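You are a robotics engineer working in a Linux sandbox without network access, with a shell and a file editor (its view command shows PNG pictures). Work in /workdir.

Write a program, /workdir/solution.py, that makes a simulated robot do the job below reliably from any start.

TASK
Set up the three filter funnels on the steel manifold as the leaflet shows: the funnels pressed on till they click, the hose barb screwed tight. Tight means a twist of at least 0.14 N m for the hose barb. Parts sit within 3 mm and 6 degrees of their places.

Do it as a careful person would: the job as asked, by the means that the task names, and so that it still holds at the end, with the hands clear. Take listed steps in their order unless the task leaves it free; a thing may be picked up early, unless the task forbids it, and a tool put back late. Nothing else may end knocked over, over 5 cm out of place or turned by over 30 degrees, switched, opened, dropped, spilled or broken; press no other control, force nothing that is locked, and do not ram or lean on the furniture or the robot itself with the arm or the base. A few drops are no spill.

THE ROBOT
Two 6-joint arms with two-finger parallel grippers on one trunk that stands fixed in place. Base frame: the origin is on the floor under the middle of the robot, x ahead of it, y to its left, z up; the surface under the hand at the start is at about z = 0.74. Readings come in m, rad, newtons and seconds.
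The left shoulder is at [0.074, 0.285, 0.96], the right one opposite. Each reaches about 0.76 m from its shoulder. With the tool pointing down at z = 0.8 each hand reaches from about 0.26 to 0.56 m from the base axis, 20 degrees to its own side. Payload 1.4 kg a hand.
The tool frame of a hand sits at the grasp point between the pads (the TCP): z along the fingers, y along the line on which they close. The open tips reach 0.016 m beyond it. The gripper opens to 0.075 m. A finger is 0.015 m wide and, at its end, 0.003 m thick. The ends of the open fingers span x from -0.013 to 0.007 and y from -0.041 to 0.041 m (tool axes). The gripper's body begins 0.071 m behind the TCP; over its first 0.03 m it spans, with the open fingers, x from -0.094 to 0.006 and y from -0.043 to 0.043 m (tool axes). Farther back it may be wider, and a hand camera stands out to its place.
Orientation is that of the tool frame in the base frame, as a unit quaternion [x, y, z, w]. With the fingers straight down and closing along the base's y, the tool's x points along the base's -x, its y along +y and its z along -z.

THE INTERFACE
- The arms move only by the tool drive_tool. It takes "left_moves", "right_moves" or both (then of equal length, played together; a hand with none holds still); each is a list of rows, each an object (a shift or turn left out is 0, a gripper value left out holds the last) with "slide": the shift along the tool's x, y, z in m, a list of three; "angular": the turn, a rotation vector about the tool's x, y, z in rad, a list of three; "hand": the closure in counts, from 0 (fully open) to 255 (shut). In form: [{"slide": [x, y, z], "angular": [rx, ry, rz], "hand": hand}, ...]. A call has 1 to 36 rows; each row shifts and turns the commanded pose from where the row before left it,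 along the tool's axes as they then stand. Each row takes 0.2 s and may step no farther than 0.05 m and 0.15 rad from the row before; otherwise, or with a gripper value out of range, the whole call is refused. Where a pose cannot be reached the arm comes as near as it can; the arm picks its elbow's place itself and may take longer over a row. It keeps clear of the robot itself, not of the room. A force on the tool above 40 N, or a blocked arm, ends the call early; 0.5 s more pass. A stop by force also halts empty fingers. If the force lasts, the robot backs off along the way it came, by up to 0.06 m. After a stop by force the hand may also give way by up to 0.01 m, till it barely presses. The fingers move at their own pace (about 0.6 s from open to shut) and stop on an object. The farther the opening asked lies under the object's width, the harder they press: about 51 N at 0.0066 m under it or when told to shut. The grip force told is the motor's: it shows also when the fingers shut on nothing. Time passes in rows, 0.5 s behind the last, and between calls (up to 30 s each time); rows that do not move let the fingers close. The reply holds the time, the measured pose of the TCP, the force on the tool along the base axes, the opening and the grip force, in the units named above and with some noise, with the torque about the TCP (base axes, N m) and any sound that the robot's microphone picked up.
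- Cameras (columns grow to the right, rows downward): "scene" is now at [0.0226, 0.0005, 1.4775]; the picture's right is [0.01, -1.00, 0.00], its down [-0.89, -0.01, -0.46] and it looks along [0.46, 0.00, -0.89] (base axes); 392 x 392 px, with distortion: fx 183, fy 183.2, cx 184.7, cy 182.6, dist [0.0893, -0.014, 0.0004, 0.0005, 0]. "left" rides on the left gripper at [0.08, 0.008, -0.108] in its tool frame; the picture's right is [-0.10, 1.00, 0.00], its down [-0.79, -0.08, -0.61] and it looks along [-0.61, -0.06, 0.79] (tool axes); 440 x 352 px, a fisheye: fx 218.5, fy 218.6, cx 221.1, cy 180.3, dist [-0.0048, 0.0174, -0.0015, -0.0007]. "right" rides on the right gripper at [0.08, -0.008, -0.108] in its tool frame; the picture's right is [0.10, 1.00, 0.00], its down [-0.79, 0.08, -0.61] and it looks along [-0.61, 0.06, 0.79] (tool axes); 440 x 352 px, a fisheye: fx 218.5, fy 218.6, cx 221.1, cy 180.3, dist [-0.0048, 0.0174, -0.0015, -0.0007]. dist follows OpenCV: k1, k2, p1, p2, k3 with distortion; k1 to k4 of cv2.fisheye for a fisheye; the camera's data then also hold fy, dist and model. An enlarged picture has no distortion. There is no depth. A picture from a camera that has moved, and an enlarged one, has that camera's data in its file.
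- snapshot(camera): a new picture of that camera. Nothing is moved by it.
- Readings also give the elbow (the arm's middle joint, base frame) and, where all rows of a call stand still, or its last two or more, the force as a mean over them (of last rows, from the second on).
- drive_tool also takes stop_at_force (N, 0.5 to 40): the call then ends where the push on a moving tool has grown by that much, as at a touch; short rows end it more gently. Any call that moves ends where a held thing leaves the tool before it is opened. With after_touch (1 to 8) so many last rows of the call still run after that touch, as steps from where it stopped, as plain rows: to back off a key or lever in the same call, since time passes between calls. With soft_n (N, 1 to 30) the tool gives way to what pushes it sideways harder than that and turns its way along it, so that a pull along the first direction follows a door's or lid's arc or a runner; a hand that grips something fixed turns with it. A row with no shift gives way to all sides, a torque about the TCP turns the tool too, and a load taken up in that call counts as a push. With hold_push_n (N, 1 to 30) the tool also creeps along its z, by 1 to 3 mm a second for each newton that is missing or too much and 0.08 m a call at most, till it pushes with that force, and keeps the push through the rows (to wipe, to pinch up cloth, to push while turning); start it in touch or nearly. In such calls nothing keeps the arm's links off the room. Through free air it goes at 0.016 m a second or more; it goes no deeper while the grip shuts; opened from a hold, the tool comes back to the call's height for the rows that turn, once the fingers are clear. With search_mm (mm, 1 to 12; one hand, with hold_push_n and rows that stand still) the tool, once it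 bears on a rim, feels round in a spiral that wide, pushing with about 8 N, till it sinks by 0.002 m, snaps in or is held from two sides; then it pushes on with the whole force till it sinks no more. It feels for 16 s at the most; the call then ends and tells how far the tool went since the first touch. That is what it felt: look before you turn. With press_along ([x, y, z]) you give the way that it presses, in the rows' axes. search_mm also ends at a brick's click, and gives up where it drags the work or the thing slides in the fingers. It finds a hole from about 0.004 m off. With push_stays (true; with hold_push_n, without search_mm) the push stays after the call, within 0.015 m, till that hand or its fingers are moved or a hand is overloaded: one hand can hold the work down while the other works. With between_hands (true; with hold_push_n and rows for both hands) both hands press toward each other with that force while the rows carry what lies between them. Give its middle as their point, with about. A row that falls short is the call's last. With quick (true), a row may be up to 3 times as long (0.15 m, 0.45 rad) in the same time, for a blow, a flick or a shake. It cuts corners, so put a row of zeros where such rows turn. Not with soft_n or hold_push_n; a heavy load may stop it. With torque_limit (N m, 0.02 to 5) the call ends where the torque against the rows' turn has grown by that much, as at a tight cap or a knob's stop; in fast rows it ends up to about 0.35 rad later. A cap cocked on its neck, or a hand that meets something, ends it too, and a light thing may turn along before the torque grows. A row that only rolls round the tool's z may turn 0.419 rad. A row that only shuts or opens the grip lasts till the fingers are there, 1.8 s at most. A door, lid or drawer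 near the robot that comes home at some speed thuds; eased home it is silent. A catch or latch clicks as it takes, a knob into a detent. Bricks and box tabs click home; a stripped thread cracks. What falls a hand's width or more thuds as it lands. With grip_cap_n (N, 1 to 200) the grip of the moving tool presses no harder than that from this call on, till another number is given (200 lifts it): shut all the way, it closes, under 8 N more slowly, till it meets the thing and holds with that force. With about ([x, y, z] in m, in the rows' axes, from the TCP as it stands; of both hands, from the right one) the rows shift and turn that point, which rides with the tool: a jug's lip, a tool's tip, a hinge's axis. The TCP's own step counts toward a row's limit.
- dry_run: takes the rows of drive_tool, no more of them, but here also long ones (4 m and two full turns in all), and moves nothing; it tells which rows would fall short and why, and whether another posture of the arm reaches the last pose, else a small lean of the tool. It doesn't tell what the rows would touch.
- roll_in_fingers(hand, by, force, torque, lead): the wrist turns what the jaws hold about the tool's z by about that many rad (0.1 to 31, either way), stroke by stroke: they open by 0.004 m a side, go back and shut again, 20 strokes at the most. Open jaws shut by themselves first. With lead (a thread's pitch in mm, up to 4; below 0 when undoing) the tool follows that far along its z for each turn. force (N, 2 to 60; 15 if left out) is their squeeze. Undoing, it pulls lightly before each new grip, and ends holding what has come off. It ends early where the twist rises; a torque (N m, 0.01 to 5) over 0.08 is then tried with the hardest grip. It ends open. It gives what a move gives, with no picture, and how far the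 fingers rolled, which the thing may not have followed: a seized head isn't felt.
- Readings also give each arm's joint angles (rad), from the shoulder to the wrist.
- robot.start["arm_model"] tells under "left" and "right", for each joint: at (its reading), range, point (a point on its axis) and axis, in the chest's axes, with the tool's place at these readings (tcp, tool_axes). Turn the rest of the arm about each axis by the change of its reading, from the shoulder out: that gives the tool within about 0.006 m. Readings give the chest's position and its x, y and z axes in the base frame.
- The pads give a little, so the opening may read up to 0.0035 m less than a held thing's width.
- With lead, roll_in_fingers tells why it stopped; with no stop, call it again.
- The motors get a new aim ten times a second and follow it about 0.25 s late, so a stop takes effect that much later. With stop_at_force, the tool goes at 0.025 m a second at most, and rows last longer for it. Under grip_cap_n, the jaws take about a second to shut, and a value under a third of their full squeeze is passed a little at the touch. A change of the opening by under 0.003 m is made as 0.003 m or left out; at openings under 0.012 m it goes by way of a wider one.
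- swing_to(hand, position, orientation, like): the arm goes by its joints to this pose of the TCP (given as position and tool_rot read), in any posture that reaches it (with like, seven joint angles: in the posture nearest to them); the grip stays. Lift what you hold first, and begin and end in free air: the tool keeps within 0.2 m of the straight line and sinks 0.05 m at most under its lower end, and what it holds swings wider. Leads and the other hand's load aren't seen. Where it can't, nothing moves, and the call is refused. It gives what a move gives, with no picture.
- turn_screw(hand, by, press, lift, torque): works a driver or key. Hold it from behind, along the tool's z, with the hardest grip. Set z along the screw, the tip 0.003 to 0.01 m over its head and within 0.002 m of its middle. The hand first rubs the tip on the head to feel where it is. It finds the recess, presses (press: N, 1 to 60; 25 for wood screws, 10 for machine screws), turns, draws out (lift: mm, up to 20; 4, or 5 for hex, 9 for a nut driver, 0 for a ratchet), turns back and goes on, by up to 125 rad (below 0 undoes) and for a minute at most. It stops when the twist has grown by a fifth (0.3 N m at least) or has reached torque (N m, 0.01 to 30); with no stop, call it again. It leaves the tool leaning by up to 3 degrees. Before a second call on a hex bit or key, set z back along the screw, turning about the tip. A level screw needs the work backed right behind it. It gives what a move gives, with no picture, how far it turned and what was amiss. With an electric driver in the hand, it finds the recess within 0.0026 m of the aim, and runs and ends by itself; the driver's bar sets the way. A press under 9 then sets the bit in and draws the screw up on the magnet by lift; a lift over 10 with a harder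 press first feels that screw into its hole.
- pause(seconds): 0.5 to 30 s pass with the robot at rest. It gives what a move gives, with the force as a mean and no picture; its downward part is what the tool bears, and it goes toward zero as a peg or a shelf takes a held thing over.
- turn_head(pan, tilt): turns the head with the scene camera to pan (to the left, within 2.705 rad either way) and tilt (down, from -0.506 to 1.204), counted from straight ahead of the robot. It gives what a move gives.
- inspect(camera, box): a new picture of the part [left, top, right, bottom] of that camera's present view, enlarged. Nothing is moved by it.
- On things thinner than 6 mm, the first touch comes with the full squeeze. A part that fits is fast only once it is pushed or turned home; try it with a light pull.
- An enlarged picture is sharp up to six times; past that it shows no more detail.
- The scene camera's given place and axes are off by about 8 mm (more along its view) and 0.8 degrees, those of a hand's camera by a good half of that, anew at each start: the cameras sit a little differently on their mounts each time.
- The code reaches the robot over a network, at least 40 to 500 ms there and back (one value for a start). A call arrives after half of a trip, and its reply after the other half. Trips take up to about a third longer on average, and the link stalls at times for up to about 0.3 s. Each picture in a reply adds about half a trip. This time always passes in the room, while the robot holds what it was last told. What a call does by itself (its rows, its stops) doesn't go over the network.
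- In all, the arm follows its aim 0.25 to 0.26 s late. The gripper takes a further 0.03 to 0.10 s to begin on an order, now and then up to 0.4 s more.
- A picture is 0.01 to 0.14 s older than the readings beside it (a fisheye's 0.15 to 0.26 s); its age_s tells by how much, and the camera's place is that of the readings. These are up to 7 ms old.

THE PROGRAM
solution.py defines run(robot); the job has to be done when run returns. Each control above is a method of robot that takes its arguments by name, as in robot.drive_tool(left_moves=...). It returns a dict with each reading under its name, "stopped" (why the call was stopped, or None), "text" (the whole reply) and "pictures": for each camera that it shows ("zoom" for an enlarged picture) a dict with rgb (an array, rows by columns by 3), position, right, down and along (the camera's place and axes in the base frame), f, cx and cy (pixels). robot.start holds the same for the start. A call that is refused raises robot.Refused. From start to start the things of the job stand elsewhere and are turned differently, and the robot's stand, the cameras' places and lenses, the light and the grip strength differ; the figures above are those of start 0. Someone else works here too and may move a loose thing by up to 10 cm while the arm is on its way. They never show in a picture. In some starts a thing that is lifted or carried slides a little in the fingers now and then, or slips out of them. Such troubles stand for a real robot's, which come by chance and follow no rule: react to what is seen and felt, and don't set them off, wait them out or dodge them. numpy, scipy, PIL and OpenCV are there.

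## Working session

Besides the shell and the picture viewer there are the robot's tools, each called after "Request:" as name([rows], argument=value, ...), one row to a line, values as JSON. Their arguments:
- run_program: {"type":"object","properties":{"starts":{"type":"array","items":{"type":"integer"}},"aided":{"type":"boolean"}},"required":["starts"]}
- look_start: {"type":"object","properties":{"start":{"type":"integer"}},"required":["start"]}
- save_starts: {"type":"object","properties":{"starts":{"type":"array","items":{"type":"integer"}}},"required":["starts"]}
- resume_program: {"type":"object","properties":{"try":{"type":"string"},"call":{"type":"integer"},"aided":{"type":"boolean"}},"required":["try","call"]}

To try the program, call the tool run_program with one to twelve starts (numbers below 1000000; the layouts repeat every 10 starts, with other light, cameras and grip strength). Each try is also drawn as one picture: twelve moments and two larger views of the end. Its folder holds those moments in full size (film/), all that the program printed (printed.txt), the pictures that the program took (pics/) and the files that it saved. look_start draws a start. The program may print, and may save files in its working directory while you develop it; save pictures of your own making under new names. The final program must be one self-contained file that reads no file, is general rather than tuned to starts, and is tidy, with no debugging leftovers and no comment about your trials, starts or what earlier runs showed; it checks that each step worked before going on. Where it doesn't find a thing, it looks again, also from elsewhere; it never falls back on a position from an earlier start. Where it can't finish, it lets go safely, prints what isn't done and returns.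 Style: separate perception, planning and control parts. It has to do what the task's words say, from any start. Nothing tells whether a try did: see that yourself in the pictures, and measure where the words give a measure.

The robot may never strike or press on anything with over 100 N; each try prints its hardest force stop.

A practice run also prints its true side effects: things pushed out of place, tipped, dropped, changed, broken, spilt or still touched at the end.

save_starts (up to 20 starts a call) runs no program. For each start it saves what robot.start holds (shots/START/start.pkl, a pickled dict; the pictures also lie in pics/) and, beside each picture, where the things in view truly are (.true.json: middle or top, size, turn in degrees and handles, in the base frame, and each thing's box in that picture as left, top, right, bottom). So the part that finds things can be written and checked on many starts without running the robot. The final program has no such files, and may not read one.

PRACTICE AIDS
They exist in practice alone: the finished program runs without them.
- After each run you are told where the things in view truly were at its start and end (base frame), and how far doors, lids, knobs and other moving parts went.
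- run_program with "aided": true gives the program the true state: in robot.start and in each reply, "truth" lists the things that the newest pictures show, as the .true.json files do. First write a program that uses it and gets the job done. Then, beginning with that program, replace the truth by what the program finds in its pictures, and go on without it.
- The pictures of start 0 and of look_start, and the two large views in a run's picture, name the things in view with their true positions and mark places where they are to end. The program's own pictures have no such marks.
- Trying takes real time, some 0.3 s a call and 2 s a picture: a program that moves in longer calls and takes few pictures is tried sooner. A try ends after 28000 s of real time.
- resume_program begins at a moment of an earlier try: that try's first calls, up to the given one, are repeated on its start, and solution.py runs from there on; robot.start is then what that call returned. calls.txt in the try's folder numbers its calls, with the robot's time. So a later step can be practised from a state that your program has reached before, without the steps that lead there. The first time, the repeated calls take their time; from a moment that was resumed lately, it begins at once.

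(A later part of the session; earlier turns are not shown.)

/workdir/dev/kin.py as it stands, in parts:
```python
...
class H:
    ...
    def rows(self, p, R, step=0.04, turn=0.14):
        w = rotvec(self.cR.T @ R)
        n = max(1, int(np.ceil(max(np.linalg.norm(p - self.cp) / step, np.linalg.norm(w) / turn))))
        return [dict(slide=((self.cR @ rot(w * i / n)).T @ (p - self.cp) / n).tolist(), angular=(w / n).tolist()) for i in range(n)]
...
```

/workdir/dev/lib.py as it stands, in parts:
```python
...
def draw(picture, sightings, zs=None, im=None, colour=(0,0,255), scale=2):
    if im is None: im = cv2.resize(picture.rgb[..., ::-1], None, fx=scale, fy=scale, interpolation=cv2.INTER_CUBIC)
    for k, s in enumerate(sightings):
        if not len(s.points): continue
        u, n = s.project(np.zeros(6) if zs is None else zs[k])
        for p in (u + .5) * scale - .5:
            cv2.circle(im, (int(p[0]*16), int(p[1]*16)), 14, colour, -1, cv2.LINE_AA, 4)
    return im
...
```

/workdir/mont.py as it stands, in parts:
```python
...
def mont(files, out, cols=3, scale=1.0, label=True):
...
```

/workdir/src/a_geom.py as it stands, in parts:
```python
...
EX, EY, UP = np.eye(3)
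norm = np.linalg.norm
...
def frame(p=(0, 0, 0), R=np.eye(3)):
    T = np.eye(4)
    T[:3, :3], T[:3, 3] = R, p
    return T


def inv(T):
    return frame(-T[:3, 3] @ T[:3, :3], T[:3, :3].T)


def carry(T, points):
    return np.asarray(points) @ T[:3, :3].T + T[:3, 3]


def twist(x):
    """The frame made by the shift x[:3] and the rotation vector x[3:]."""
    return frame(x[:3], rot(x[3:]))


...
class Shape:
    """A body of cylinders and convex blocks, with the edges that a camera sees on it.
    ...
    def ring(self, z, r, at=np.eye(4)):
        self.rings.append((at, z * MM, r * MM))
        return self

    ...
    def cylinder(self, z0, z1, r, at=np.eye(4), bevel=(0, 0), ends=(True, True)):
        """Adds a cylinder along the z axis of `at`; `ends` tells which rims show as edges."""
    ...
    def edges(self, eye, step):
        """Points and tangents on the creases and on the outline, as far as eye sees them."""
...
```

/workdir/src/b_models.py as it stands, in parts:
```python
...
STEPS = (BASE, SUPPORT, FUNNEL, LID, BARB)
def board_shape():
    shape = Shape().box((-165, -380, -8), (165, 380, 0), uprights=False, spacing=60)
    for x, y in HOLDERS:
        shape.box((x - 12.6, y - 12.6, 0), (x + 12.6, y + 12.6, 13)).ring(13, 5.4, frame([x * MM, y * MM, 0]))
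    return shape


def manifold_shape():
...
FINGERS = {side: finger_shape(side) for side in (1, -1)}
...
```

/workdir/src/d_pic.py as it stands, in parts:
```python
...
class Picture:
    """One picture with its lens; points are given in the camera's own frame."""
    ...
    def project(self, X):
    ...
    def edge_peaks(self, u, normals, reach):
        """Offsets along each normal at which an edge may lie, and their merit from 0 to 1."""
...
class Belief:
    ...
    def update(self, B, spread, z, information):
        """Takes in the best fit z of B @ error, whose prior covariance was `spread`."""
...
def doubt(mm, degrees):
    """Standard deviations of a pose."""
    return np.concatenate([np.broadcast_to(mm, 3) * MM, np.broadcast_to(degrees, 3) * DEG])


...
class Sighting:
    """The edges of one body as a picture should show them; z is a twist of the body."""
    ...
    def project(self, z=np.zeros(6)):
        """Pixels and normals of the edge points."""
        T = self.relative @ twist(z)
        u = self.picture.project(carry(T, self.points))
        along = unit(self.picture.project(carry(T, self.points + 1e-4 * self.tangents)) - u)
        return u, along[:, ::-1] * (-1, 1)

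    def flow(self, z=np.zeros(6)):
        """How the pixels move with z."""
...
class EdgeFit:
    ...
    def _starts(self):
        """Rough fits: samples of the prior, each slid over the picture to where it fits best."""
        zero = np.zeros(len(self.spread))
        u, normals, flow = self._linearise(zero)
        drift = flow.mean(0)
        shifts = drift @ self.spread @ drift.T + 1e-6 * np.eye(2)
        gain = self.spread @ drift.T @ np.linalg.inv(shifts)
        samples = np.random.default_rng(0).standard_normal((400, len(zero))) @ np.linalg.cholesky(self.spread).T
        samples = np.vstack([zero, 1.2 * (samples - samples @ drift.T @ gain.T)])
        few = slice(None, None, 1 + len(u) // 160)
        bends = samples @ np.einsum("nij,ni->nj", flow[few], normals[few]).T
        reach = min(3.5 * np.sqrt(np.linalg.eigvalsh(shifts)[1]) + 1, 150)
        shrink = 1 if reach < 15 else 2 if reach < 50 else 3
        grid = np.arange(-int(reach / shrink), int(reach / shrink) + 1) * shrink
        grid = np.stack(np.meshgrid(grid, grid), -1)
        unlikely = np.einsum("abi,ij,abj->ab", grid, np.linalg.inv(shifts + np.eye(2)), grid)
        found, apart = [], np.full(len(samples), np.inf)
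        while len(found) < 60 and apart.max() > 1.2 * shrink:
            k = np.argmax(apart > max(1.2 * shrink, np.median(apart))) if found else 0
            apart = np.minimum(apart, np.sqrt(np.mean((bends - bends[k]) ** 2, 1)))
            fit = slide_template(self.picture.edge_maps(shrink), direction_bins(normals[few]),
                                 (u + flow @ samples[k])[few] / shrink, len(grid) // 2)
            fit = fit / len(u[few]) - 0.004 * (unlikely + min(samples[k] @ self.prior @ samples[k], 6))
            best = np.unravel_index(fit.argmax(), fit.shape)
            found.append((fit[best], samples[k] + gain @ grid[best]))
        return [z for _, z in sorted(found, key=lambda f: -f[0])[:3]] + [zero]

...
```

```bash
cd /workdir && cat dev/lib.py dev/v1.py dev/t2.py dev/t4.py dev/t5.py build.py mont.py; ls runs runs/012_start4; cat runs/012_start4/printed.txt | head -150
```

```text
import glob, pickle, sys, time
sys.path.insert(0,'/workdir')
from mont import mont
for f in sorted(glob.glob('/workdir/src/*.py')):
    exec(compile(open(f).read(), f, 'exec'))
np.set_printoptions(suppress=True, precision=2, linewidth=200)
def draw(picture, sightings, zs=None, im=None, colour=(0,0,255), scale=2):
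    if im is None: im = cv2.resize(picture.rgb[..., ::-1], None, fx=scale, fy=scale, interpolation=cv2.INTER_CUBIC)
    for k, s in enumerate(sightings):
        if not len(s.points): continue
        u, n = s.project(np.zeros(6) if zs is None else zs[k])
        for p in (u + .5) * scale - .5:
            cv2.circle(im, (int(p[0]*16), int(p[1]*16)), 14, colour, -1, cv2.LINE_AA, 4)
    return im
def overlay(w, name, picture, scale=2, extra=()):
    return draw(picture, [w.sight(name, picture, t) for t in w.things() + list(extra)], scale=scale)
def DEBUG(*a): pass
def surveyed(n):
    d=pickle.load(open(f'/workdir/runs/007_start{n}/log.pkl','rb')); st=d['log'][0]
    w=World(st); P=[Picture(p) for p in d['pics']]
    for side,sg in SIDES.items():
        w.tools[side].follow(w.tools[side].arm.joints(frame([0.16,0.56*sg,0.97])@spin(2,69*sg*DEG)@spin(1,np.pi)))
    w.find_fixtures('scene',P[6])
    spots=[carry(w.board.pose,[x,y,0]) for x in (-0.11,0.1) for y in (-0.45,-0.23,-0.01,0.21,0.43)]
    for p in P[7:]:
        f=w.fit('scene',p,[w.manifold,w.board])
        if f: w.accept(f)
    w.find_parts('scene',list(zip(P[7:],spots)),0.125)
    return w
exec(open('/workdir/dev/lib.py').read())
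# v1.py run cols scale idx...   (negative scale: no overlay)
P=pickle.load(open(glob.glob('/workdir/runs/%s*'%sys.argv[1])[0]+'/log.pkl','rb'))
SH={k.name:k.shape for k in STEPS}; SH.update(manifold=manifold_shape(),board=board_shape())
sc=float(sys.argv[3]); ims=[]
for i in sys.argv[4:]:
    d=P[int(i)]; p=Picture(dict(d,position=[0,0,0],right=EX,down=EY,along=UP))
    fing=[(sh,T@frame(e*w/2*EY)) for T,w in d['tools'].values() for e,sh in FINGERS.items()]
    S=[Sighting(p,d['cam'],SH[n],T,[(SH[m],U) for m,_,U in d['things'] if U is not T and m!='board']+fing,7) for n,_,T in d['things']] if sc>0 else []
    im=draw(p,S,scale=abs(sc)); cv2.putText(im,'%s %s'%(i,d['tag']),(3,14),0,.5,(0,160,0),1); ims.append(im)
mont(ims,'/workdir/tmp/a.png',int(sys.argv[2]))
exec(open('/workdir/dev/lib.py').read())
def DEBUG(name,good,s0,s1,share,q,tint,gap,m,pose,fits):
    e,tt=min((norm(m-t['centre']),t['tilt']) for t in st['truth'] if t['name']==name)
    tilt=angle(pose[:3,2],UP)/DEG
    if len(sys.argv)<4 or not good or q<0.8 or tint<0.75 or e>.03 or abs(tilt-tt)>8: print('  %-15s %d s %.2f %.2f share %.2f q %.2f tint %.2f gap %4.0f  err %3.0f tilt %d/%d %s'%(name,good,s0,s1,share,q,tint,gap*1e3,e*1e3,tilt,tt,'' if (e<0.03)==good else '<<<<'),[(int(angle(f[2][:3,2],UP)/DEG+.5),round(float(f[0]),2)) for f in fits] if abs(tilt-tt)>8 and good else '')
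crops=[]
for n in sys.argv[1:]:
    d=pickle.load(open(f'/workdir/runs/007_start{n}/log.pkl','rb')); st=d['log'][0]
    st['truth']=d['pics'][6]['truth']
    w=World(st); P=[Picture(p) for p in d['pics']]
    t=time.time()
    for side,sg in SIDES.items():
        w.tools[side].follow(w.tools[side].arm.joints(frame([0.16,0.56*sg,0.97])@spin(2,69*sg*DEG)@spin(1,np.pi)))
    print(n,w.find_fixtures('scene',P[6]))
    spots=[carry(w.board.pose,[x,y,0]) for x in (-0.11,0.1) for y in (-0.45,-0.23,-0.01,0.21,0.43)]
    for p in P[7:]:
        for th in (w.manifold,w.board):
            f=w.fit('scene',p,[th])
            if f: w.accept(f); print('%.2f'%f.quality,end=' ')
    print('t',time.time()-t)
    w.find_parts('scene',list(zip(P[7:],spots)),0.125)
    print('t',time.time()-t,[p.kind.name for p in w.parts if p.state=='lost'])
    mont([overlay(w,'scene',p,1) for p in P[7:]],'/workdir/tmp/a.png',5)
    for part in w.parts:
        us=[p.project(carry(inv(w.cameras['scene'].pose),part.middle)) for p in P[7:]]
        k=int(np.argmin([abs(u-196).max() for u in us])); p=P[7+k]
        im=draw(p,[w.sight('scene',p,part)],colour=(0,0,255) if part.state!='lost' else (0,255,0))
        r=int(2.5*part.shape.reach*p.f[0]/carry(inv(w.cameras['scene'].pose),part.middle)[2])
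        crops.append(cv2.resize(cv2.getRectSubPix(im,(2*r,2*r),tuple(2*us[k])),(140,140),interpolation=cv2.INTER_AREA))
mont(crops,'/workdir/tmp/b.png',13)
exec(open('/workdir/dev/lib.py').read())
for n in sys.argv[1:]:
    w=surveyed(n); pl=Planner(w); out=''; t0=time.time()
    for kind in STEPS:
        out+='\n   '+kind.name[-7:]+': '
        parts=[p for p in w.parts if p.kind is kind]
        mid=np.mean([p.middle for p in parts],0)
        for y in sorted(kind.places,key=lambda y:-norm(carry(w.manifold.pose,y*EY)-mid)):
            seat=w.manifold.pose@frame([0,y,kind.seat])
            for k in range(3):
                try: part,side,grip,target=pl.route([p for p in parts if p.state=='loose'],seat)
                except Stuck as e:
                    out+='STUCK '; part=[p for p in parts if p.state=='loose'][0]; target=seat
                else: out+='%s%d(%.1f)%s'%(side[0],round(grip.pitch/DEG),pl.total,'  ' if target is seat else '>%d>'%round(angle(target[:3,2],UP)/DEG))
                part.put(target,doubt(1,1))
                if target is seat: part.state='seated'; break
    print(n,'t%.0f'%(time.time()-t0),out.replace('\n  ',' |'),flush=True)
exec(open('/workdir/dev/lib.py').read())
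for n in sys.argv[1:]:
    w=surveyed(n); pl=Planner(w); out=''; t0=time.time()
    for kind in STEPS:
        out+='\n   '+kind.name[-7:]+': '
        parts=[p for p in w.parts if p.kind is kind]
        mid=np.mean([p.middle for p in parts],0)
        for y in sorted(kind.places,key=lambda y:-norm(carry(w.manifold.pose,y*EY)-mid)):
            seat=w.manifold.pose@frame([0,y,kind.seat])
            for k in range(3):
                try: part,side,grip,target=pl.route([p for p in parts if p.state=='loose'],seat)
                except Stuck as e:
                    out+='STUCK '; part=[p for p in parts if p.state=='loose'][0]; target=seat
                else: out+='%s%d(%.1f)%s'%(side[0],round(grip.pitch/DEG),pl.total,'  ' if target is seat else '>%d>'%round(angle(target[:3,2],UP)/DEG))
                part.put(target,doubt(1,1))
                if target is seat: part.state='seated'; break
    if 0: print(n,'t%.0f'%(time.time()-t0),out.replace('\n  ',' |'),flush=True)
    for side in SIDES: print('   ',side,{int(round(g.pitch/DEG)):int(a/DEG+.1) for g in BARB.grips for a in [pl.stroke(side,part,seat,g.local,.036)[1]] if a>0})
import glob, sys
text = "".join(open(f).read() for f in sorted(glob.glob('/workdir/src/*.py')))
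for f in sys.argv[1:]: text += "\n\n" + open('/workdir/dev/%s.py' % f).read()
open('/workdir/solution.py', 'w').write(text)
compile(text, 'solution.py', 'exec')
import sys, cv2, numpy as np
def mont(files, out, cols=3, scale=1.0, label=True):
    ims=[cv2.imread(f) if isinstance(f,str) else f for f in files]
    ims=[cv2.resize(i,None,fx=scale,fy=scale,interpolation=cv2.INTER_CUBIC if scale>=1 else cv2.INTER_AREA) for i in ims]
    h=max(i.shape[0] for i in ims); w=max(i.shape[1] for i in ims)
    rows=(len(ims)+cols-1)//cols
    M=np.zeros((rows*h,cols*w,3),np.uint8)
    for k,i in enumerate(ims):
        M[k//cols*h:k//cols*h+i.shape[0],k%cols*w:k%cols*w+i.shape[1]]=i
        if label and isinstance(files[k],str):
            cv2.putText(M,files[k].split('/')[-1][:-4],(k%cols*w+3,k//cols*h+12),0,0.4,(0,0,255),1)
    cv2.imwrite(out,M)
if __name__=='__main__':
    mont(sys.argv[4:],sys.argv[1],int(sys.argv[2]),float(sys.argv[3]))
runs:
002_start1
003_start4
004_start4
005_start4
006_start3
006_start4
006_start9
007_start0
007_start1
007_start2
007_start3
007_start4
007_start5
007_start6
007_start7
007_start8
007_start9
008_start4
009_start4
010_start4
011_start4
012_start4

runs/012_start4:
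calls.txt
film
film.png
log.pkl
pics
printed.txt
solution.py
  look 0 fingers  | q0.94 [3.1 2.3 0.1][-0.1  0.0]
glance True
glance True
glance True
  look 1 fingers  | q0.96 [-2.3  0.7 -1.7][0.4 0.1]
glance True
glance True
glance True
filter base right 14.999999999999998 True t 42.5
  look 2 hover  | q0.83 [-0.7  0.9  0.7][0.6 1.2]
  at grasp [ 0.0 -0.9 -1.9]
  width 0.0529 27.3
  look 3 lifted  | q0.79 [ 2.4 -1.1 -0.1][-0.8 -1.6]
  look 4 above  | q0.85 [-0.2  0.3  0.2][-0.0 -0.0] | q0.85 [-0.2  0.3  0.2][0.5 0.5]
  look 5 near  | q0.86 [-0.7  1.0  0.2][ 0.1 -0.0] | q0.82 [-0.0 -0.0  0.0][-0.0 -0.1]
   near off [-0.5  0.1 22.7] tilt [ 0.1 -0.2] F [-1.8 -0.3  0.1] w 52.9  
   mouth off [-0.0 -0.1 13.2] tilt [-0.2  0.1] F [ 0.7 -0.2 -0.5] w 52.9  
   F1 off [-0.1 -0.4  7.2] tilt [0.2 0.3] F [-1.2 -0.2 -0.7] w 52.9  
   F2 off [-0.4 -0.2  0.2] tilt [0.1 0.3] F [ 0.4 -0.3  0.8] w 52.9  
   F4 off [-0.4 -0.7 -0.2] tilt [-0.0  0.4] F [ 0.3 -0.4  7.1] w 52.9  
   F7 off [-0.4 -0.7 -0.5] tilt [-0.0  0.4] F [ 0.2  0.0 11.3] w 52.9  
   F11 off [-0.7 -0.8 -1.0] tilt [-0.0  0.4] F [-0.5 -0.8 14.7] w 52.9  
   F15 off [-1.2 -1.7 -1.8] tilt [0.0 0.6] F [-0.9 -1.1 16.5] w 52.9  
   ease off [ 0.1 -0.8  0.2] tilt [-0.3  0.4] F [0.7 0.3 2.8] w 52.9  
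  look 7 in  | q0.89 [0.4 0.0 0.2][ 0.0 -0.1] | q0.79 [-0.8  0.2  0.7][0.6 0.8]
   seen off [-1.3 -0.7  0.7] tilt [0.6 0.1] F [0.7 0.3 2.8] w 52.9  
  look 8 left  | q0.95 [0.3 0.0 0.1][ 0.0 -0.1] | q0.86 [0.5 0.0 1.0][ 0.2 -0.2]
   end off [-0.9 -0.5  0.2] tilt [ 0.5 -0.1] F [ 0.1 -0.2  0.0] w 67.0  
filter support right 14.999999999999998 True t 74.6
  look 9 hover  | q0.98 [-0.6  0.1  0.6][-0.8  0.4]
confirm True 0.11962071041459946
  at grasp [ 1.0 -1.0  0.2]
  width 0.0385 27.3
  look 10 lifted  | q0.91 [2.3 0.5 0.1][0.4 0.0]
  look 11 above  | q0.62 [ 0.0 -0.2  0.1][-0.0 -0.0] | q0.89 [-0.1  0.4  0.1][-0.4  0.2] | q0.90 [0.0 0.1 0.0][-0.1 -0.0]
  look 12 near  | q0.91 [0.1 0.8 0.2][ 0.1 -0.0] | q0.89 [-0.1 -0.1 -0.1][0.0 0.2] | q0.92 [-0.0 -0.1  0.1][-0.1  0.0]
   near off [-0.7 -1.6 16.2] tilt [0.1 0.4] F [-0.4  0.2  0.0] w 38.5  
   mouth off [ 0.3 -0.0 10.6] tilt [0.5 0.1] F [-0.1  0.2  0.1] w 38.5  
   F1 off [-0.9 -0.5  6.6] tilt [0.6 0.1] F [0.6 0.5 0.1] w 38.5  
   F2 off [-1.0 -0.5  3.0] tilt [0.7 0.1] F [-0.3 -0.4  1.5] w 38.5  
   F4 off [-1.2 -0.7  2.7] tilt [0.4 0.1] F [-1.0 -0.2  5.4] w 38.5  
   F7 off [-1.3 -0.8  2.2] tilt [0.3 0.1] F [-0.4  0.3  8.0] w 38.5  
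   F11 off [-1.4 -1.0  1.5] tilt [0.3 0.2] F [-0.4 -0.1 12.7] w 38.5  
   ease off [-0.8 -0.6  2.8] tilt [0.2 0.0] F [-0.4 -0.3  2.5] w 38.5  
  look 14 in  | q0.90 [ 0.2 -0.1  0.0][ 0.0 -0.0] | q0.89 [-0.1 -0.2  0.0][0.1 0.2] | q0.95 [-0.1 -0.1  0.1][-0.1 -0.0]
   seen off [-1.1 -0.5  3.0] tilt [0.3 0.1] F [-0.4 -0.3  2.5] w 38.5  
  look 15 left  | q0.85 [-0.1  0.4  0.1][0.1 0.0] | q0.88 [-0.1 -0.0  0.0][-0.1  0.1] | q0.99 [-0.8 -1.1 -1.9][-0.0 -0.4]
   end off [-1.3 -0.6  1.8] tilt [-0.1  0.2] F [ 0.5  0.1 -0.8] w 52.5  
filter funnel right 54.0 True t 105.3
  look 16 hover  | q0.69 [-1.3  0.5  0.4][0.3 0.6]
  at grasp [-0.4 -0.3  1.0]
  width 0.0529 28.2
  look 17 lifted  | q0.60 [-0.1 -1.2  2.1][ 0.2 -0.5]
  look 18 above  | q0.88 [-0.1  0.2  0.2][-0.0  0.0] | q0.83 [-0.0  0.1 -0.0][-0.1 -0.1] | q0.83 [-0.1  0.1 -0.1][-0.0 -0.0] | q0.63 [-1.9 -0.7 -0.7][-0.8  1.3]
  look 19 near  | q0.89 [-0.6  0.2 -0.1][0.0 0.1] | q0.83 [-0.0  0.0 -0.2][-0.0 -0.2] | q0.89 [-0.0 -0.0 -0.1][ 0.1 -0.0] | q0.60 [-0.2 -0.0 -0.0][-0.1  0.2]
   near off [ 3.0 -1.1 21.5] tilt [-0.2  0.6] F [ 0.9 -0.5 -0.1] w 52.9  
   mouth off [-0.5 -1.8 11.1] tilt [-0.2  0.3] F [ 0.8 -0.0  0.2] w 52.9  
   F1 off [-4.1 -2.6  3.9] tilt [0.6 0.4] F [ 0.3 -0.3  0.3] w 52.9  
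   F2 off [-1.7 -1.4  1.9] tilt [-0.0  0.1] F [-1.1 -1.2  4.2] w 52.9  
   F4 off [-1.9 -2.0  1.1] tilt [-0.3  0.1] F [-2.5 -1.5  6.7] w 52.9  
   F7 off [-1.8 -2.2 -0.2] tilt [-0.4  0.2] F [-3.3 -1.9 10.3] w 52.9  
   F11 off [-2.0 -1.8 -1.2] tilt [-0.6  0.5] F [-4.8 -2.8 15.4] w 52.9  
   F15 off [-2.9 -3.3 -3.8] tilt [-0.4  0.9] F [-6.3 -2.7 20.4] w 53.3  {'heard': 'snap'}
   F20 off [ -5.6  -5.6 -10.3] tilt [0.3 1.4] F [-6.4 -2.6 24.2] w 53.3  
   F26 off [ -4.0  -5.2 -13.3] tilt [-0.6  1.2] F [-9.0 -3.7 30.2] w 53.3  
   ease off [ 5.6  0.9 -0.4] tilt [-3.0 -0.1] F [-2.2 -0.5  3.6] w 52.9  
  look 21 in  | q0.85 [-0.9 -0.8 -0.9][-0.1  0.1] | q0.23 [ 0.0  0.2 -0.1][-0.1 -0.1] | q0.65 [-3.3  1.1  2.9][0.9 6.6]
   seen off [2.5 1.1 2.9] tilt [3.2 1.4] F [-2.2 -0.5  3.6] w 52.9  
  look 22 left  | q0.88 [0.3 0.0 0.4][-0.0 -0.1] | q0.77 [-0.0  0.1  0.0][-0.1  0.0] | q0.59 [-0.4  0.1 -0.8][-0.9 -1.4]
   end off [1.3 0.9 1.1] tilt [1.7 1.7] F [-0.2  0.0  0.0] w 67.0  
funnel lid right 40.0 True t 148.9
  look 23 hover  | q0.77 [-1.0 -1.0  1.2][-1.8  1.0]
confirm True 0.8217000521715822
  at grasp [-0.3  0.7 -1.3]
  width 0.0148 26.2
  look 24 lifted  | q0.68 [-0.2 -0.3  1.2][ 1.0 -0.5]
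  look 25 above  | q0.79 [-0.0  0.3  0.4][ 0.0 -0.0] | q0.72 [ 0.0  0.2 -0.1][ 0.2 -1.1] | q0.63 [-0.0 -0.2  0.1][-0.0  0.0]
  look 26 near  | q0.83 [-0.0  0.3  0.1][ 0.0 -0.0] | q0.71 [-0.1 -0.2 -0.2][ 0.0 -0.4] | q0.65 [ 0.0 -0.0  0.0][-0.0 -0.1]
   near off [ 0.6 -1.1 14.0] tilt [-0.3  0.2] F [0.3 0.0 0.1] w 14.8  
   mouth off [-0.0 -0.9  1.8] tilt [ 0.1 -0.0] F [ 0.2 -0.0  0.4] w 14.8  
   F1 off [ 0.8 -0.8 -0.1] tilt [-0.0 -0.2] F [-0.2 -0.0  1.7] w 14.8  
   F2 off [ 0.6 -0.7 -0.4] tilt [-0.0 -0.2] F [-0.7 -0.1  4.4] w 14.8  
   F4 off [ 0.4 -1.0 -1.0] tilt [ 0.1 -0.1] F [-0.8 -0.6  6.8] w 14.8  
   F7 off [ 0.2 -1.3 -1.5] tilt [-0.0 -0.2] F [-1.3 -0.3 10.4] w 14.8  
   ease off [ 1.0 -0.5 -0.0] tilt [-0.2 -0.6] F [-0.5 -0.2  1.0] w 14.8  
  look 28 in  | q0.81 [-0.4  0.4  0.0][0.0 0.0] | q0.82 [-0.3 -0.0  0.2][ 0.3 -0.1] | q0.65 [-0.0 -0.4  0.1][-0.3 -0.1]
   seen off [ 1.0 -1.1 -0.1] tilt [-0.3 -0.2] F [-0.5 -0.2  1.0] w 14.8  
  look 29 left  | q0.76 [0.3 0.0 0.1][ 0.0 -0.0] | q0.86 [ 0.0 -0.0 -0.0][ 0.1 -0.2] | q0.72 [-1.0 -0.3  0.1][-0.6 -0.1]
   end off [ 0.1 -1.0  0.1] tilt [-0.1  0.2] F [0.1 0.2 0.3] w 28.9  
hose barb left -72.0 False t 26.7
  look 30 hover  | q0.82 [-1.5 -0.2  0.2][1.2 0.8]
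  at grasp [0.5 0.6 1.3]
  width 0.0248 26.8
  look 31 lifted  | q0.84 [-0.3 -0.1 -0.1][-0.4 -0.0]
  look 32 above  | q0.84 [ 0.0 -0.0 -0.1][ 0.0 -0.2]
  look 33 near  | q0.85 [-0.1 -0.0  0.1][ 0.1 -0.0]
   near off [-5.5  0.3  1.0] tilt [-0.3 -0.3] F [ 0.1  0.0 -0.1] w 24.8  
   mouth off [-0.2  0.1  0.3] tilt [-0.4 -0.2] F [-1.4  0.3  9.8] w 24.8  
   ease off [-0.3  0.4  0.5] tilt [-0.4 -0.3] F [-0.6  0.5  1.4] w 24.8  
  look 35 in  | q0.83 [-0.1 -0.0  0.1][-0.0  0.0]
   seen off [-0.6  0.2  0.3] tilt [-0.3 -0.2] F [-0.6  0.5  1.4] w 24.8  
  look 36 left  | q0.83 [-0.9 -0.1  0.6][-0.0  1.4]
   end off [-0.9  0.3  0.8] tilt [ 0.9 -0.3] F [ 0.2 -0.7  0.0] w 38.9  
hose barb right 54.0 True t 186.9
  look 37 hover  | q0.69 [-0.2  1.1  0.6][ 0.1 -0.7]
  at grasp [-0.1  0.6 20.5]
  width 0.0 32.0
  look 38 lifted  | q0.75 [ 0.6 -4.8 -3.5][0.2 0.6]
sweep 67.5
  look 39 above  | q0.70 [-0.3  0.3  0.2][ 0.0 -0.1] | q0.44 [ 0.5 -0.7 -2.7][ 1.6 -1.5]
  look 40 near  | q0.83 [-0.5  0.8  0.9][-0.0  0.1] | q0.60 [-1.1 -0.3 -1.7][-0.7  0.4]
   near off [-0.3 -2.6 11.2] tilt [-0.5  0.5] F [-1.0 -0.1  0.8] w 0.0  
   mouth off [ 1.3 -1.0  8.4] tilt [-0.1 -0.1] F [-0.3  0.1  0.2] w 0.0  
   F1 off [-0.3 -1.0  4.4] tilt [ 0.3 -0.0] F [-1.1  0.1  0.1] w 0.0  
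   F2 off [-1.3 -2.1 -2.7] tilt [0.4 0.5] F [-0.6 -0.1  0.2] w 0.0  
   F4 off [ -3.9  -5.5 -19.4] tilt [0.6 1.9] F [0.3 0.1 0.5] w 0.0  
   M 0.03 -0.01 off [-18.4  -6.8 -37.1] tilt [4.4 1.2] F [ 0.7  0.0 -0.5] w 0.0  
  look 42 turned  | q0.56 [-0.3  0.1 -0.8][0.0 0.2] | q0.35 [ 0.2 -1.2  1.7][-1.7 -0.6]
   z -19.2
  look 43 free  | q0.84 [-0.7  0.5  0.3][-0.1  0.2] | q0.46 [ 0.3 -2.1 -3.2][-1.5 -4.0]
   free off [  0.4  -0.7 -19.7] tilt [-0.3  0.1] F [ 0.2 -0.5  0.7] w 35.9  
  look 44 grip  | q0.74 [-0.2  0.1  0.1][-0.1  0.1] | q0.59 [-0.0 -0.6 -3.3][-0.3  0.2]
   M 0.00 0.04 off [-18.7  -9.4 -42.5] tilt [4.5 1.4] F [ 0.3 -0.4 -0.9] w 0.0  
  look 45 turned  | q0.61 [-0.8  0.2 -0.7][-0.1  0.1] | q0.51 [-0.4  0.4 -0.9][0.4 0.4]
   z -26.8
  look 46 free  | q0.80 [-1.6  0.8  0.6][0.1 0.1] | q0.57 [ 0.0 -2.3  2.6][ 0.7 -0.8]
   free off [  3.3  -0.8 -24.5] tilt [ 0.4 -0.6] F [-0.9 -0.6 -0.2] w 35.9  
  look 47 grip  | q0.76 [-0.8  0.0 -0.7][-0.0 -0.0] | q0.55 [ 0.2  0.2 -0.4][-0.2 -0.5]
   M 0.00 0.02 off [-20.2  -8.7 -42.7] tilt [4.8 1.4] F [ 0.6  0.1 -0.5] w 0.0  
  look 48 turned  | q0.60 [-0.9  0.5 -0.6][-0.0  0.1] | q0.27 [-0.1 -0.1 -0.1][0.1 0.1]
   z -27.7
  look 49 free  | q0.77 [-1.1  0.2 -0.9][0.1 0.1] | q0.56 [-1.2 -1.9  3.7][2.3 1.7]
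   free off [  2.7  -1.5 -23.9] tilt [1.9 2.0] F [-0.8  0.3  0.3] w 35.9  
  look 50 grip  | q0.66 [-0.4  0.3  0.3][ 0.1 -0.0] | q0.35 [ 0.5 -0.2 -0.1][-0.3 -1.1]
   M 0.04 0.03 off [-19.3  -8.6 -44.1] tilt [4.8 1.6] F [ 0.4  0.2 -0.9] w 0.0  
  look 51 turned  | q0.58 [-1.8  1.7  0.1][0.1 0.1] | q0.31 [ 0.0  0.6 -1.6][ 1.4 -0.2]
   z -26.5
  look 52 grip  | q0.82 [-1.4  0.8 -0.2][0.1 0.1] | q0.74 [-0.6 -6.0 -0.9][-1.5 -0.4]
   M 0.03 -0.04 off [-20.5  -9.3 -45.2] tilt [4.7 1.6] F [ 0.8  0.2 -0.8] w 0.0  
  look 53 turned  | q0.54 [-1.2  1.1 -0.1][0.0 0.0] | q0.37 [-0.5 -0.2  0.5][-0.5  0.5]
   z -28.5
  look 54 grip  | q0.67 [-1.0  0.3 -0.6][-0.0  0.0] | q0.47 [0.1 1.6 1.0][ 1.3 -0.7]
   M 0.02 0.02 off [-20.4  -8.8 -47.7] tilt [4.5 1.5] F [ 0.2  0.1 -0.7] w 0.0  
  look 55 turned  | q0.51 [-2.2  2.2  0.1][0.1 0.1] | q0.32 [-3.8  1.1  0.3][-2.2  7.8]
   z -30.2
  look 56 grip  | q0.69 [-1.2  0.3 -0.3][-0.0  0.2] | q0.50 [0.3 0.4 1.6][ 1.5 -0.9]
   M 0.04 -0.02 off [-18.9  -9.0 -46.4] tilt [4.6 1.1] F [ 0.7 -0.0 -0.5] w 0.0  
  look 57 turned  | q0.53 [-1.5  2.1  0.5][0.1 0.0] | q0.23 [ 1.1 -0.2  1.5][ 0.6 -0.5]
   z -32.3
  look 58 grip  | q0.52 [-0.3  0.2  0.0][0.1 0.0] | q0.27 [ 0.5 -0.8  4.0][-0.3 -0.6]
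```

View /workdir/start0/pics/000_scene.png

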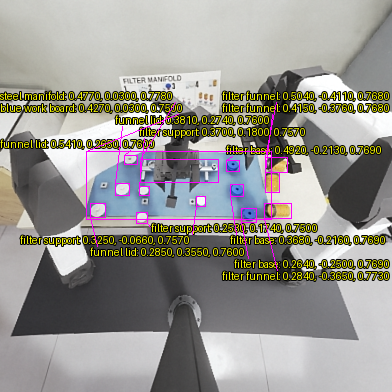

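```bash
cd /workdir && OMP_NUM_THREADS=1 python3 dev/v1.py 012 4 -1 16 17 18 22 23 24 25 29 30 31 36 37
```

```text
(no output)
```

View /workdir/tmp/a.png

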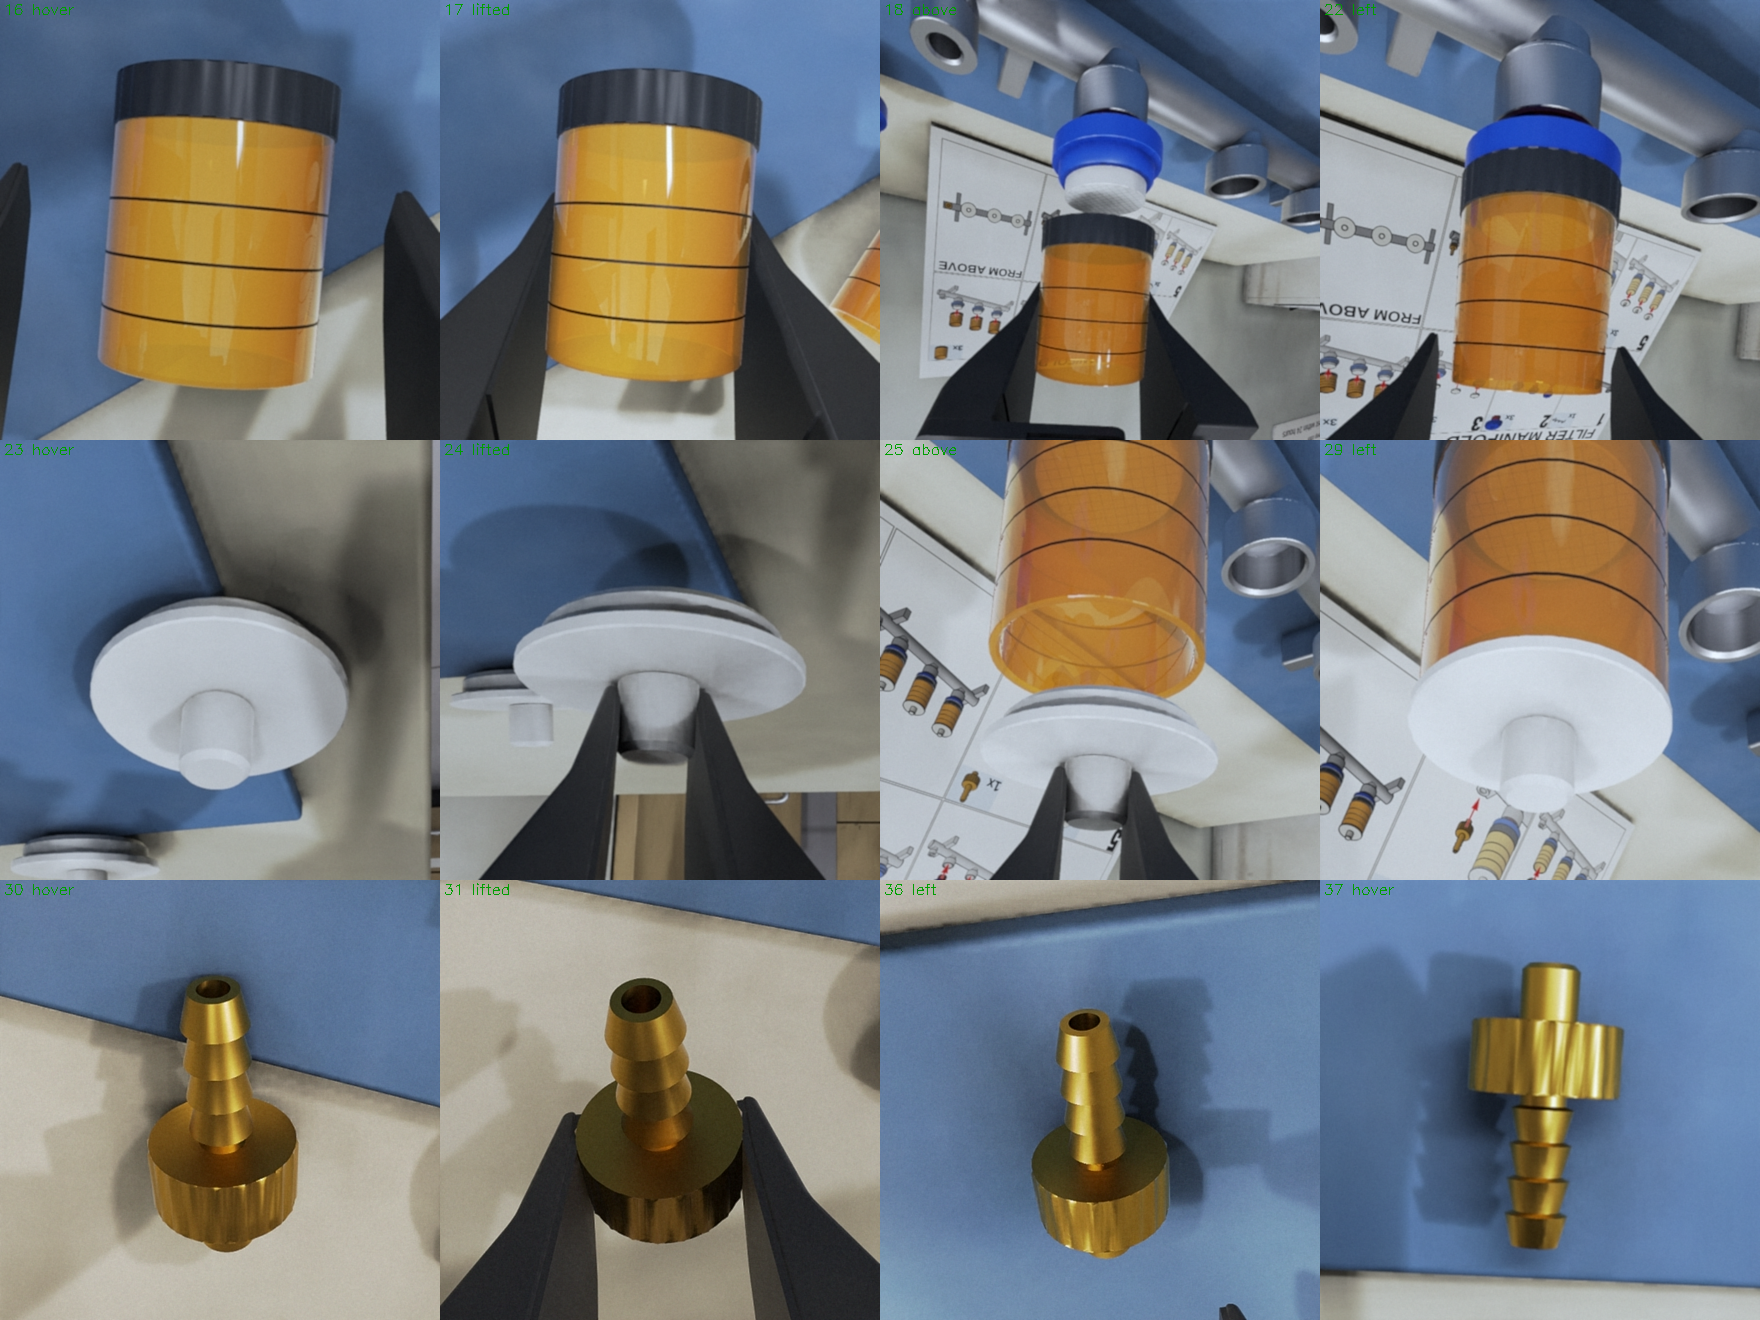

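```bash
cd /workdir && cat > dev/m12.py <<'EOF'
exec(open('/workdir/dev/lib.py').read())
from scipy.optimize import least_squares
SH={k.name:k.shape for k in STEPS}; SH.update(manifold=manifold_shape(),board=board_shape())
def views(run,idx,name):
    P=pickle.load(open(glob.glob('/workdir/runs/%s*'%run)[0]+'/log.pkl','rb')); out=[]
    for i in idx:
        d=P[i]; p=Picture(dict(d,position=[0,0,0],right=EX,down=EY,along=UP))
        fing=[(sh,T@frame(e*w/2*EY)) for T,w in d['tools'].values() for e,sh in FINGERS.items()]
        c=[T for n,_,T in d['things'] if n==name]
        T=min(c,key=lambda T:norm(p.project(carry(inv(d['cam'])@T,SH[name].middle))-220) if carry(inv(d['cam'])@T,SH[name].middle)[2]>0 else 1e9)
        out.append([p,d['cam'],T,fing+[(SH[m],U) for m,_,U in d['things'] if U is not T and m!='board']])
    return out
def solve(V,make,x0,free,sig=1.0):
    x=dict(x0)
    for it,reach in enumerate((8,6,5,4,3,3,2,2,2)):
        sh=make(**x); rows=[];rhs=[];W=[]
        for k,(p,cam,T,scr) in enumerate(V):
            s=Sighting(p,cam,sh,T,scr,4); u,n=s.project(); A=np.einsum('nij,ni->nj',s.flow(),n)
            off,mer=p.edge_peaks(u,n,reach); near=mer*np.exp(-.5*(off/(reach*.6))**2); ch=near.argmax(1); r=np.arange(len(u))
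            eye=carry(inv(T),cam[:3,3]); step=4*max(.1,norm(carry(T,sh.middle)-cam[:3,3]))/p.f[0]
            def allpts(sh2):
                h=sh2.hides; sh2.hides=lambda e,pts,g:np.zeros(len(pts),bool); o=sh2.edges(eye,step/6)[0]; sh2.hides=h; return o
            J=np.zeros((len(u),len(free)+6*len(V)))
            # derivative: move each point as its ring (z, r) or its cylinder moves
            zr=np.array([(z,r_) for _,z,r_ in sh.rings]); cr=np.array([c[3] for c in sh.cylinders]); cz=np.array([c[1:3] for c in sh.cylinders])
            rad=np.hypot(*s.points[:,:2].T); d=abs(s.points[:,2:]-zr[:,0])+abs(rad[:,None]-zr[:,1]); ring=d.argmin(1); isr=d.min(1)<1e-6
            cyl=(abs(rad[:,None]-cr)+1.*((s.points[:,2:]<cz[:,0])|(s.points[:,2:]>cz[:,1]))).argmin(1)
            for j,f in enumerate(free):
                s2=make(**dict(x,**{f:x[f]+.01})); dzr=(np.array([(z,r_) for _,z,r_ in s2.rings])-zr)/.01; dcr=(np.array([c[3] for c in s2.cylinders])-cr)/.01
                dr=np.where(isr,dzr[ring,1],dcr[cyl]); dz=np.where(isr,dzr[ring,0],0)
                dp=np.column_stack([s.points[:,:2]/rad[:,None]*dr[:,None],dz]); J[:,j]=(A[:,:3]*dp).sum(1)
            J[:,len(free)+6*k:][:,:6]=A; rows.append(J); rhs.append(off[r,ch]); W.append(near[r,ch])
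        J,b,w=np.vstack(rows),np.concatenate(rhs),np.concatenate(W)
        pr=np.concatenate([np.full(len(free),1/sig**2),np.tile(1/doubt(2,3)**2,len(V))])
        H=J.T*w@J+np.diag(pr); dx=np.linalg.solve(H,J.T*w@b)
        for j,f in enumerate(free): x[f]+=dx[j]
        for k,v in enumerate(V): v[2]=v[2]@twist(dx[len(free)+6*k:][:6])
    print({k:round(float(v),2) for k,v in x.items()},'merit',np.round([w_.mean() for w_ in W],2))
    sh=make(**x)
    return [draw(p,[Sighting(p,cam,sh,T,scr,7)],scale=1) for p,cam,T,scr in V]
def funnel(a=12.1,r=26.6,z1=29,z2=42,z3=55,ri=24,ro=28,top=70):
    return Shape().cylinder(0,a,ro).cylinder(a,top,r,ends=(False,True)).ring(z1,r+.1).ring(z2,r+.1).ring(z3,r+.1).ring(top,ri)
ims=solve(views('012',[16,17,18,19,22,25,26],'filter funnel'),funnel,dict(a=12.1,r=27,z1=29,z2=42,z3=55,ri=24,top=70),['a','r','z1','z2','z3','ri','top'])
def lid(rp=24,b=1.5,z0=7,z1=10,rk=8,bk=1.5,top=25):
    return Shape().cylinder(0,z0,rp,bevel=(b,0),ends=(True,False)).cylinder(z0,z1,28.5).cylinder(z1,top,rk,bevel=(0,bk))
ims+=solve(views('012',[23,24,25,28,29],'funnel lid'),lid,dict(rp=24,b=1.5,z0=7,z1=10,rk=8,bk=1.5),['rp','b','z0','z1','rk','bk'])
mont(ims,'/workdir/tmp/a.png',4)
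EOF
OMP_NUM_THREADS=1 python3 dev/m12.py; cat shots/4/pics/*scene*.true.json | python3 -c "
import json,sys
d=json.load(sys.stdin)
for t in d if isinstance(d,list) else d.values(): print(t)" | cut -c1-260 | head -20
```

```text
{'a': 12.46, 'r': 27.31, 'z1': 30.84, 'z2': 44.17, 'z3': 57.3, 'ri': 23.88, 'top': 70.69} merit [0.62 0.75 0.63 0.65 0.66 0.56 0.59]
{'rp': 22.5, 'b': 0.13, 'z0': 7.32, 'z1': 9.64, 'rk': 8.03, 'bk': 1.47} merit [0.67 0.57 0.52 0.52 0.52]
0.0
[{'name': 'filter base', 'centre': [0.579, -0.238, 0.769], 'size': [0.054, 0.054, 0.043], 'yaw': -3.0, 'tilt': 0, 'foot_top_z': [0.748, 0.791], 'box': [220, 159, 230, 168]}, {'name': 'filter support', 'centre': [0.287, 0.09, 0.757], 'size': [0.04, 0.04, 0.019]
```

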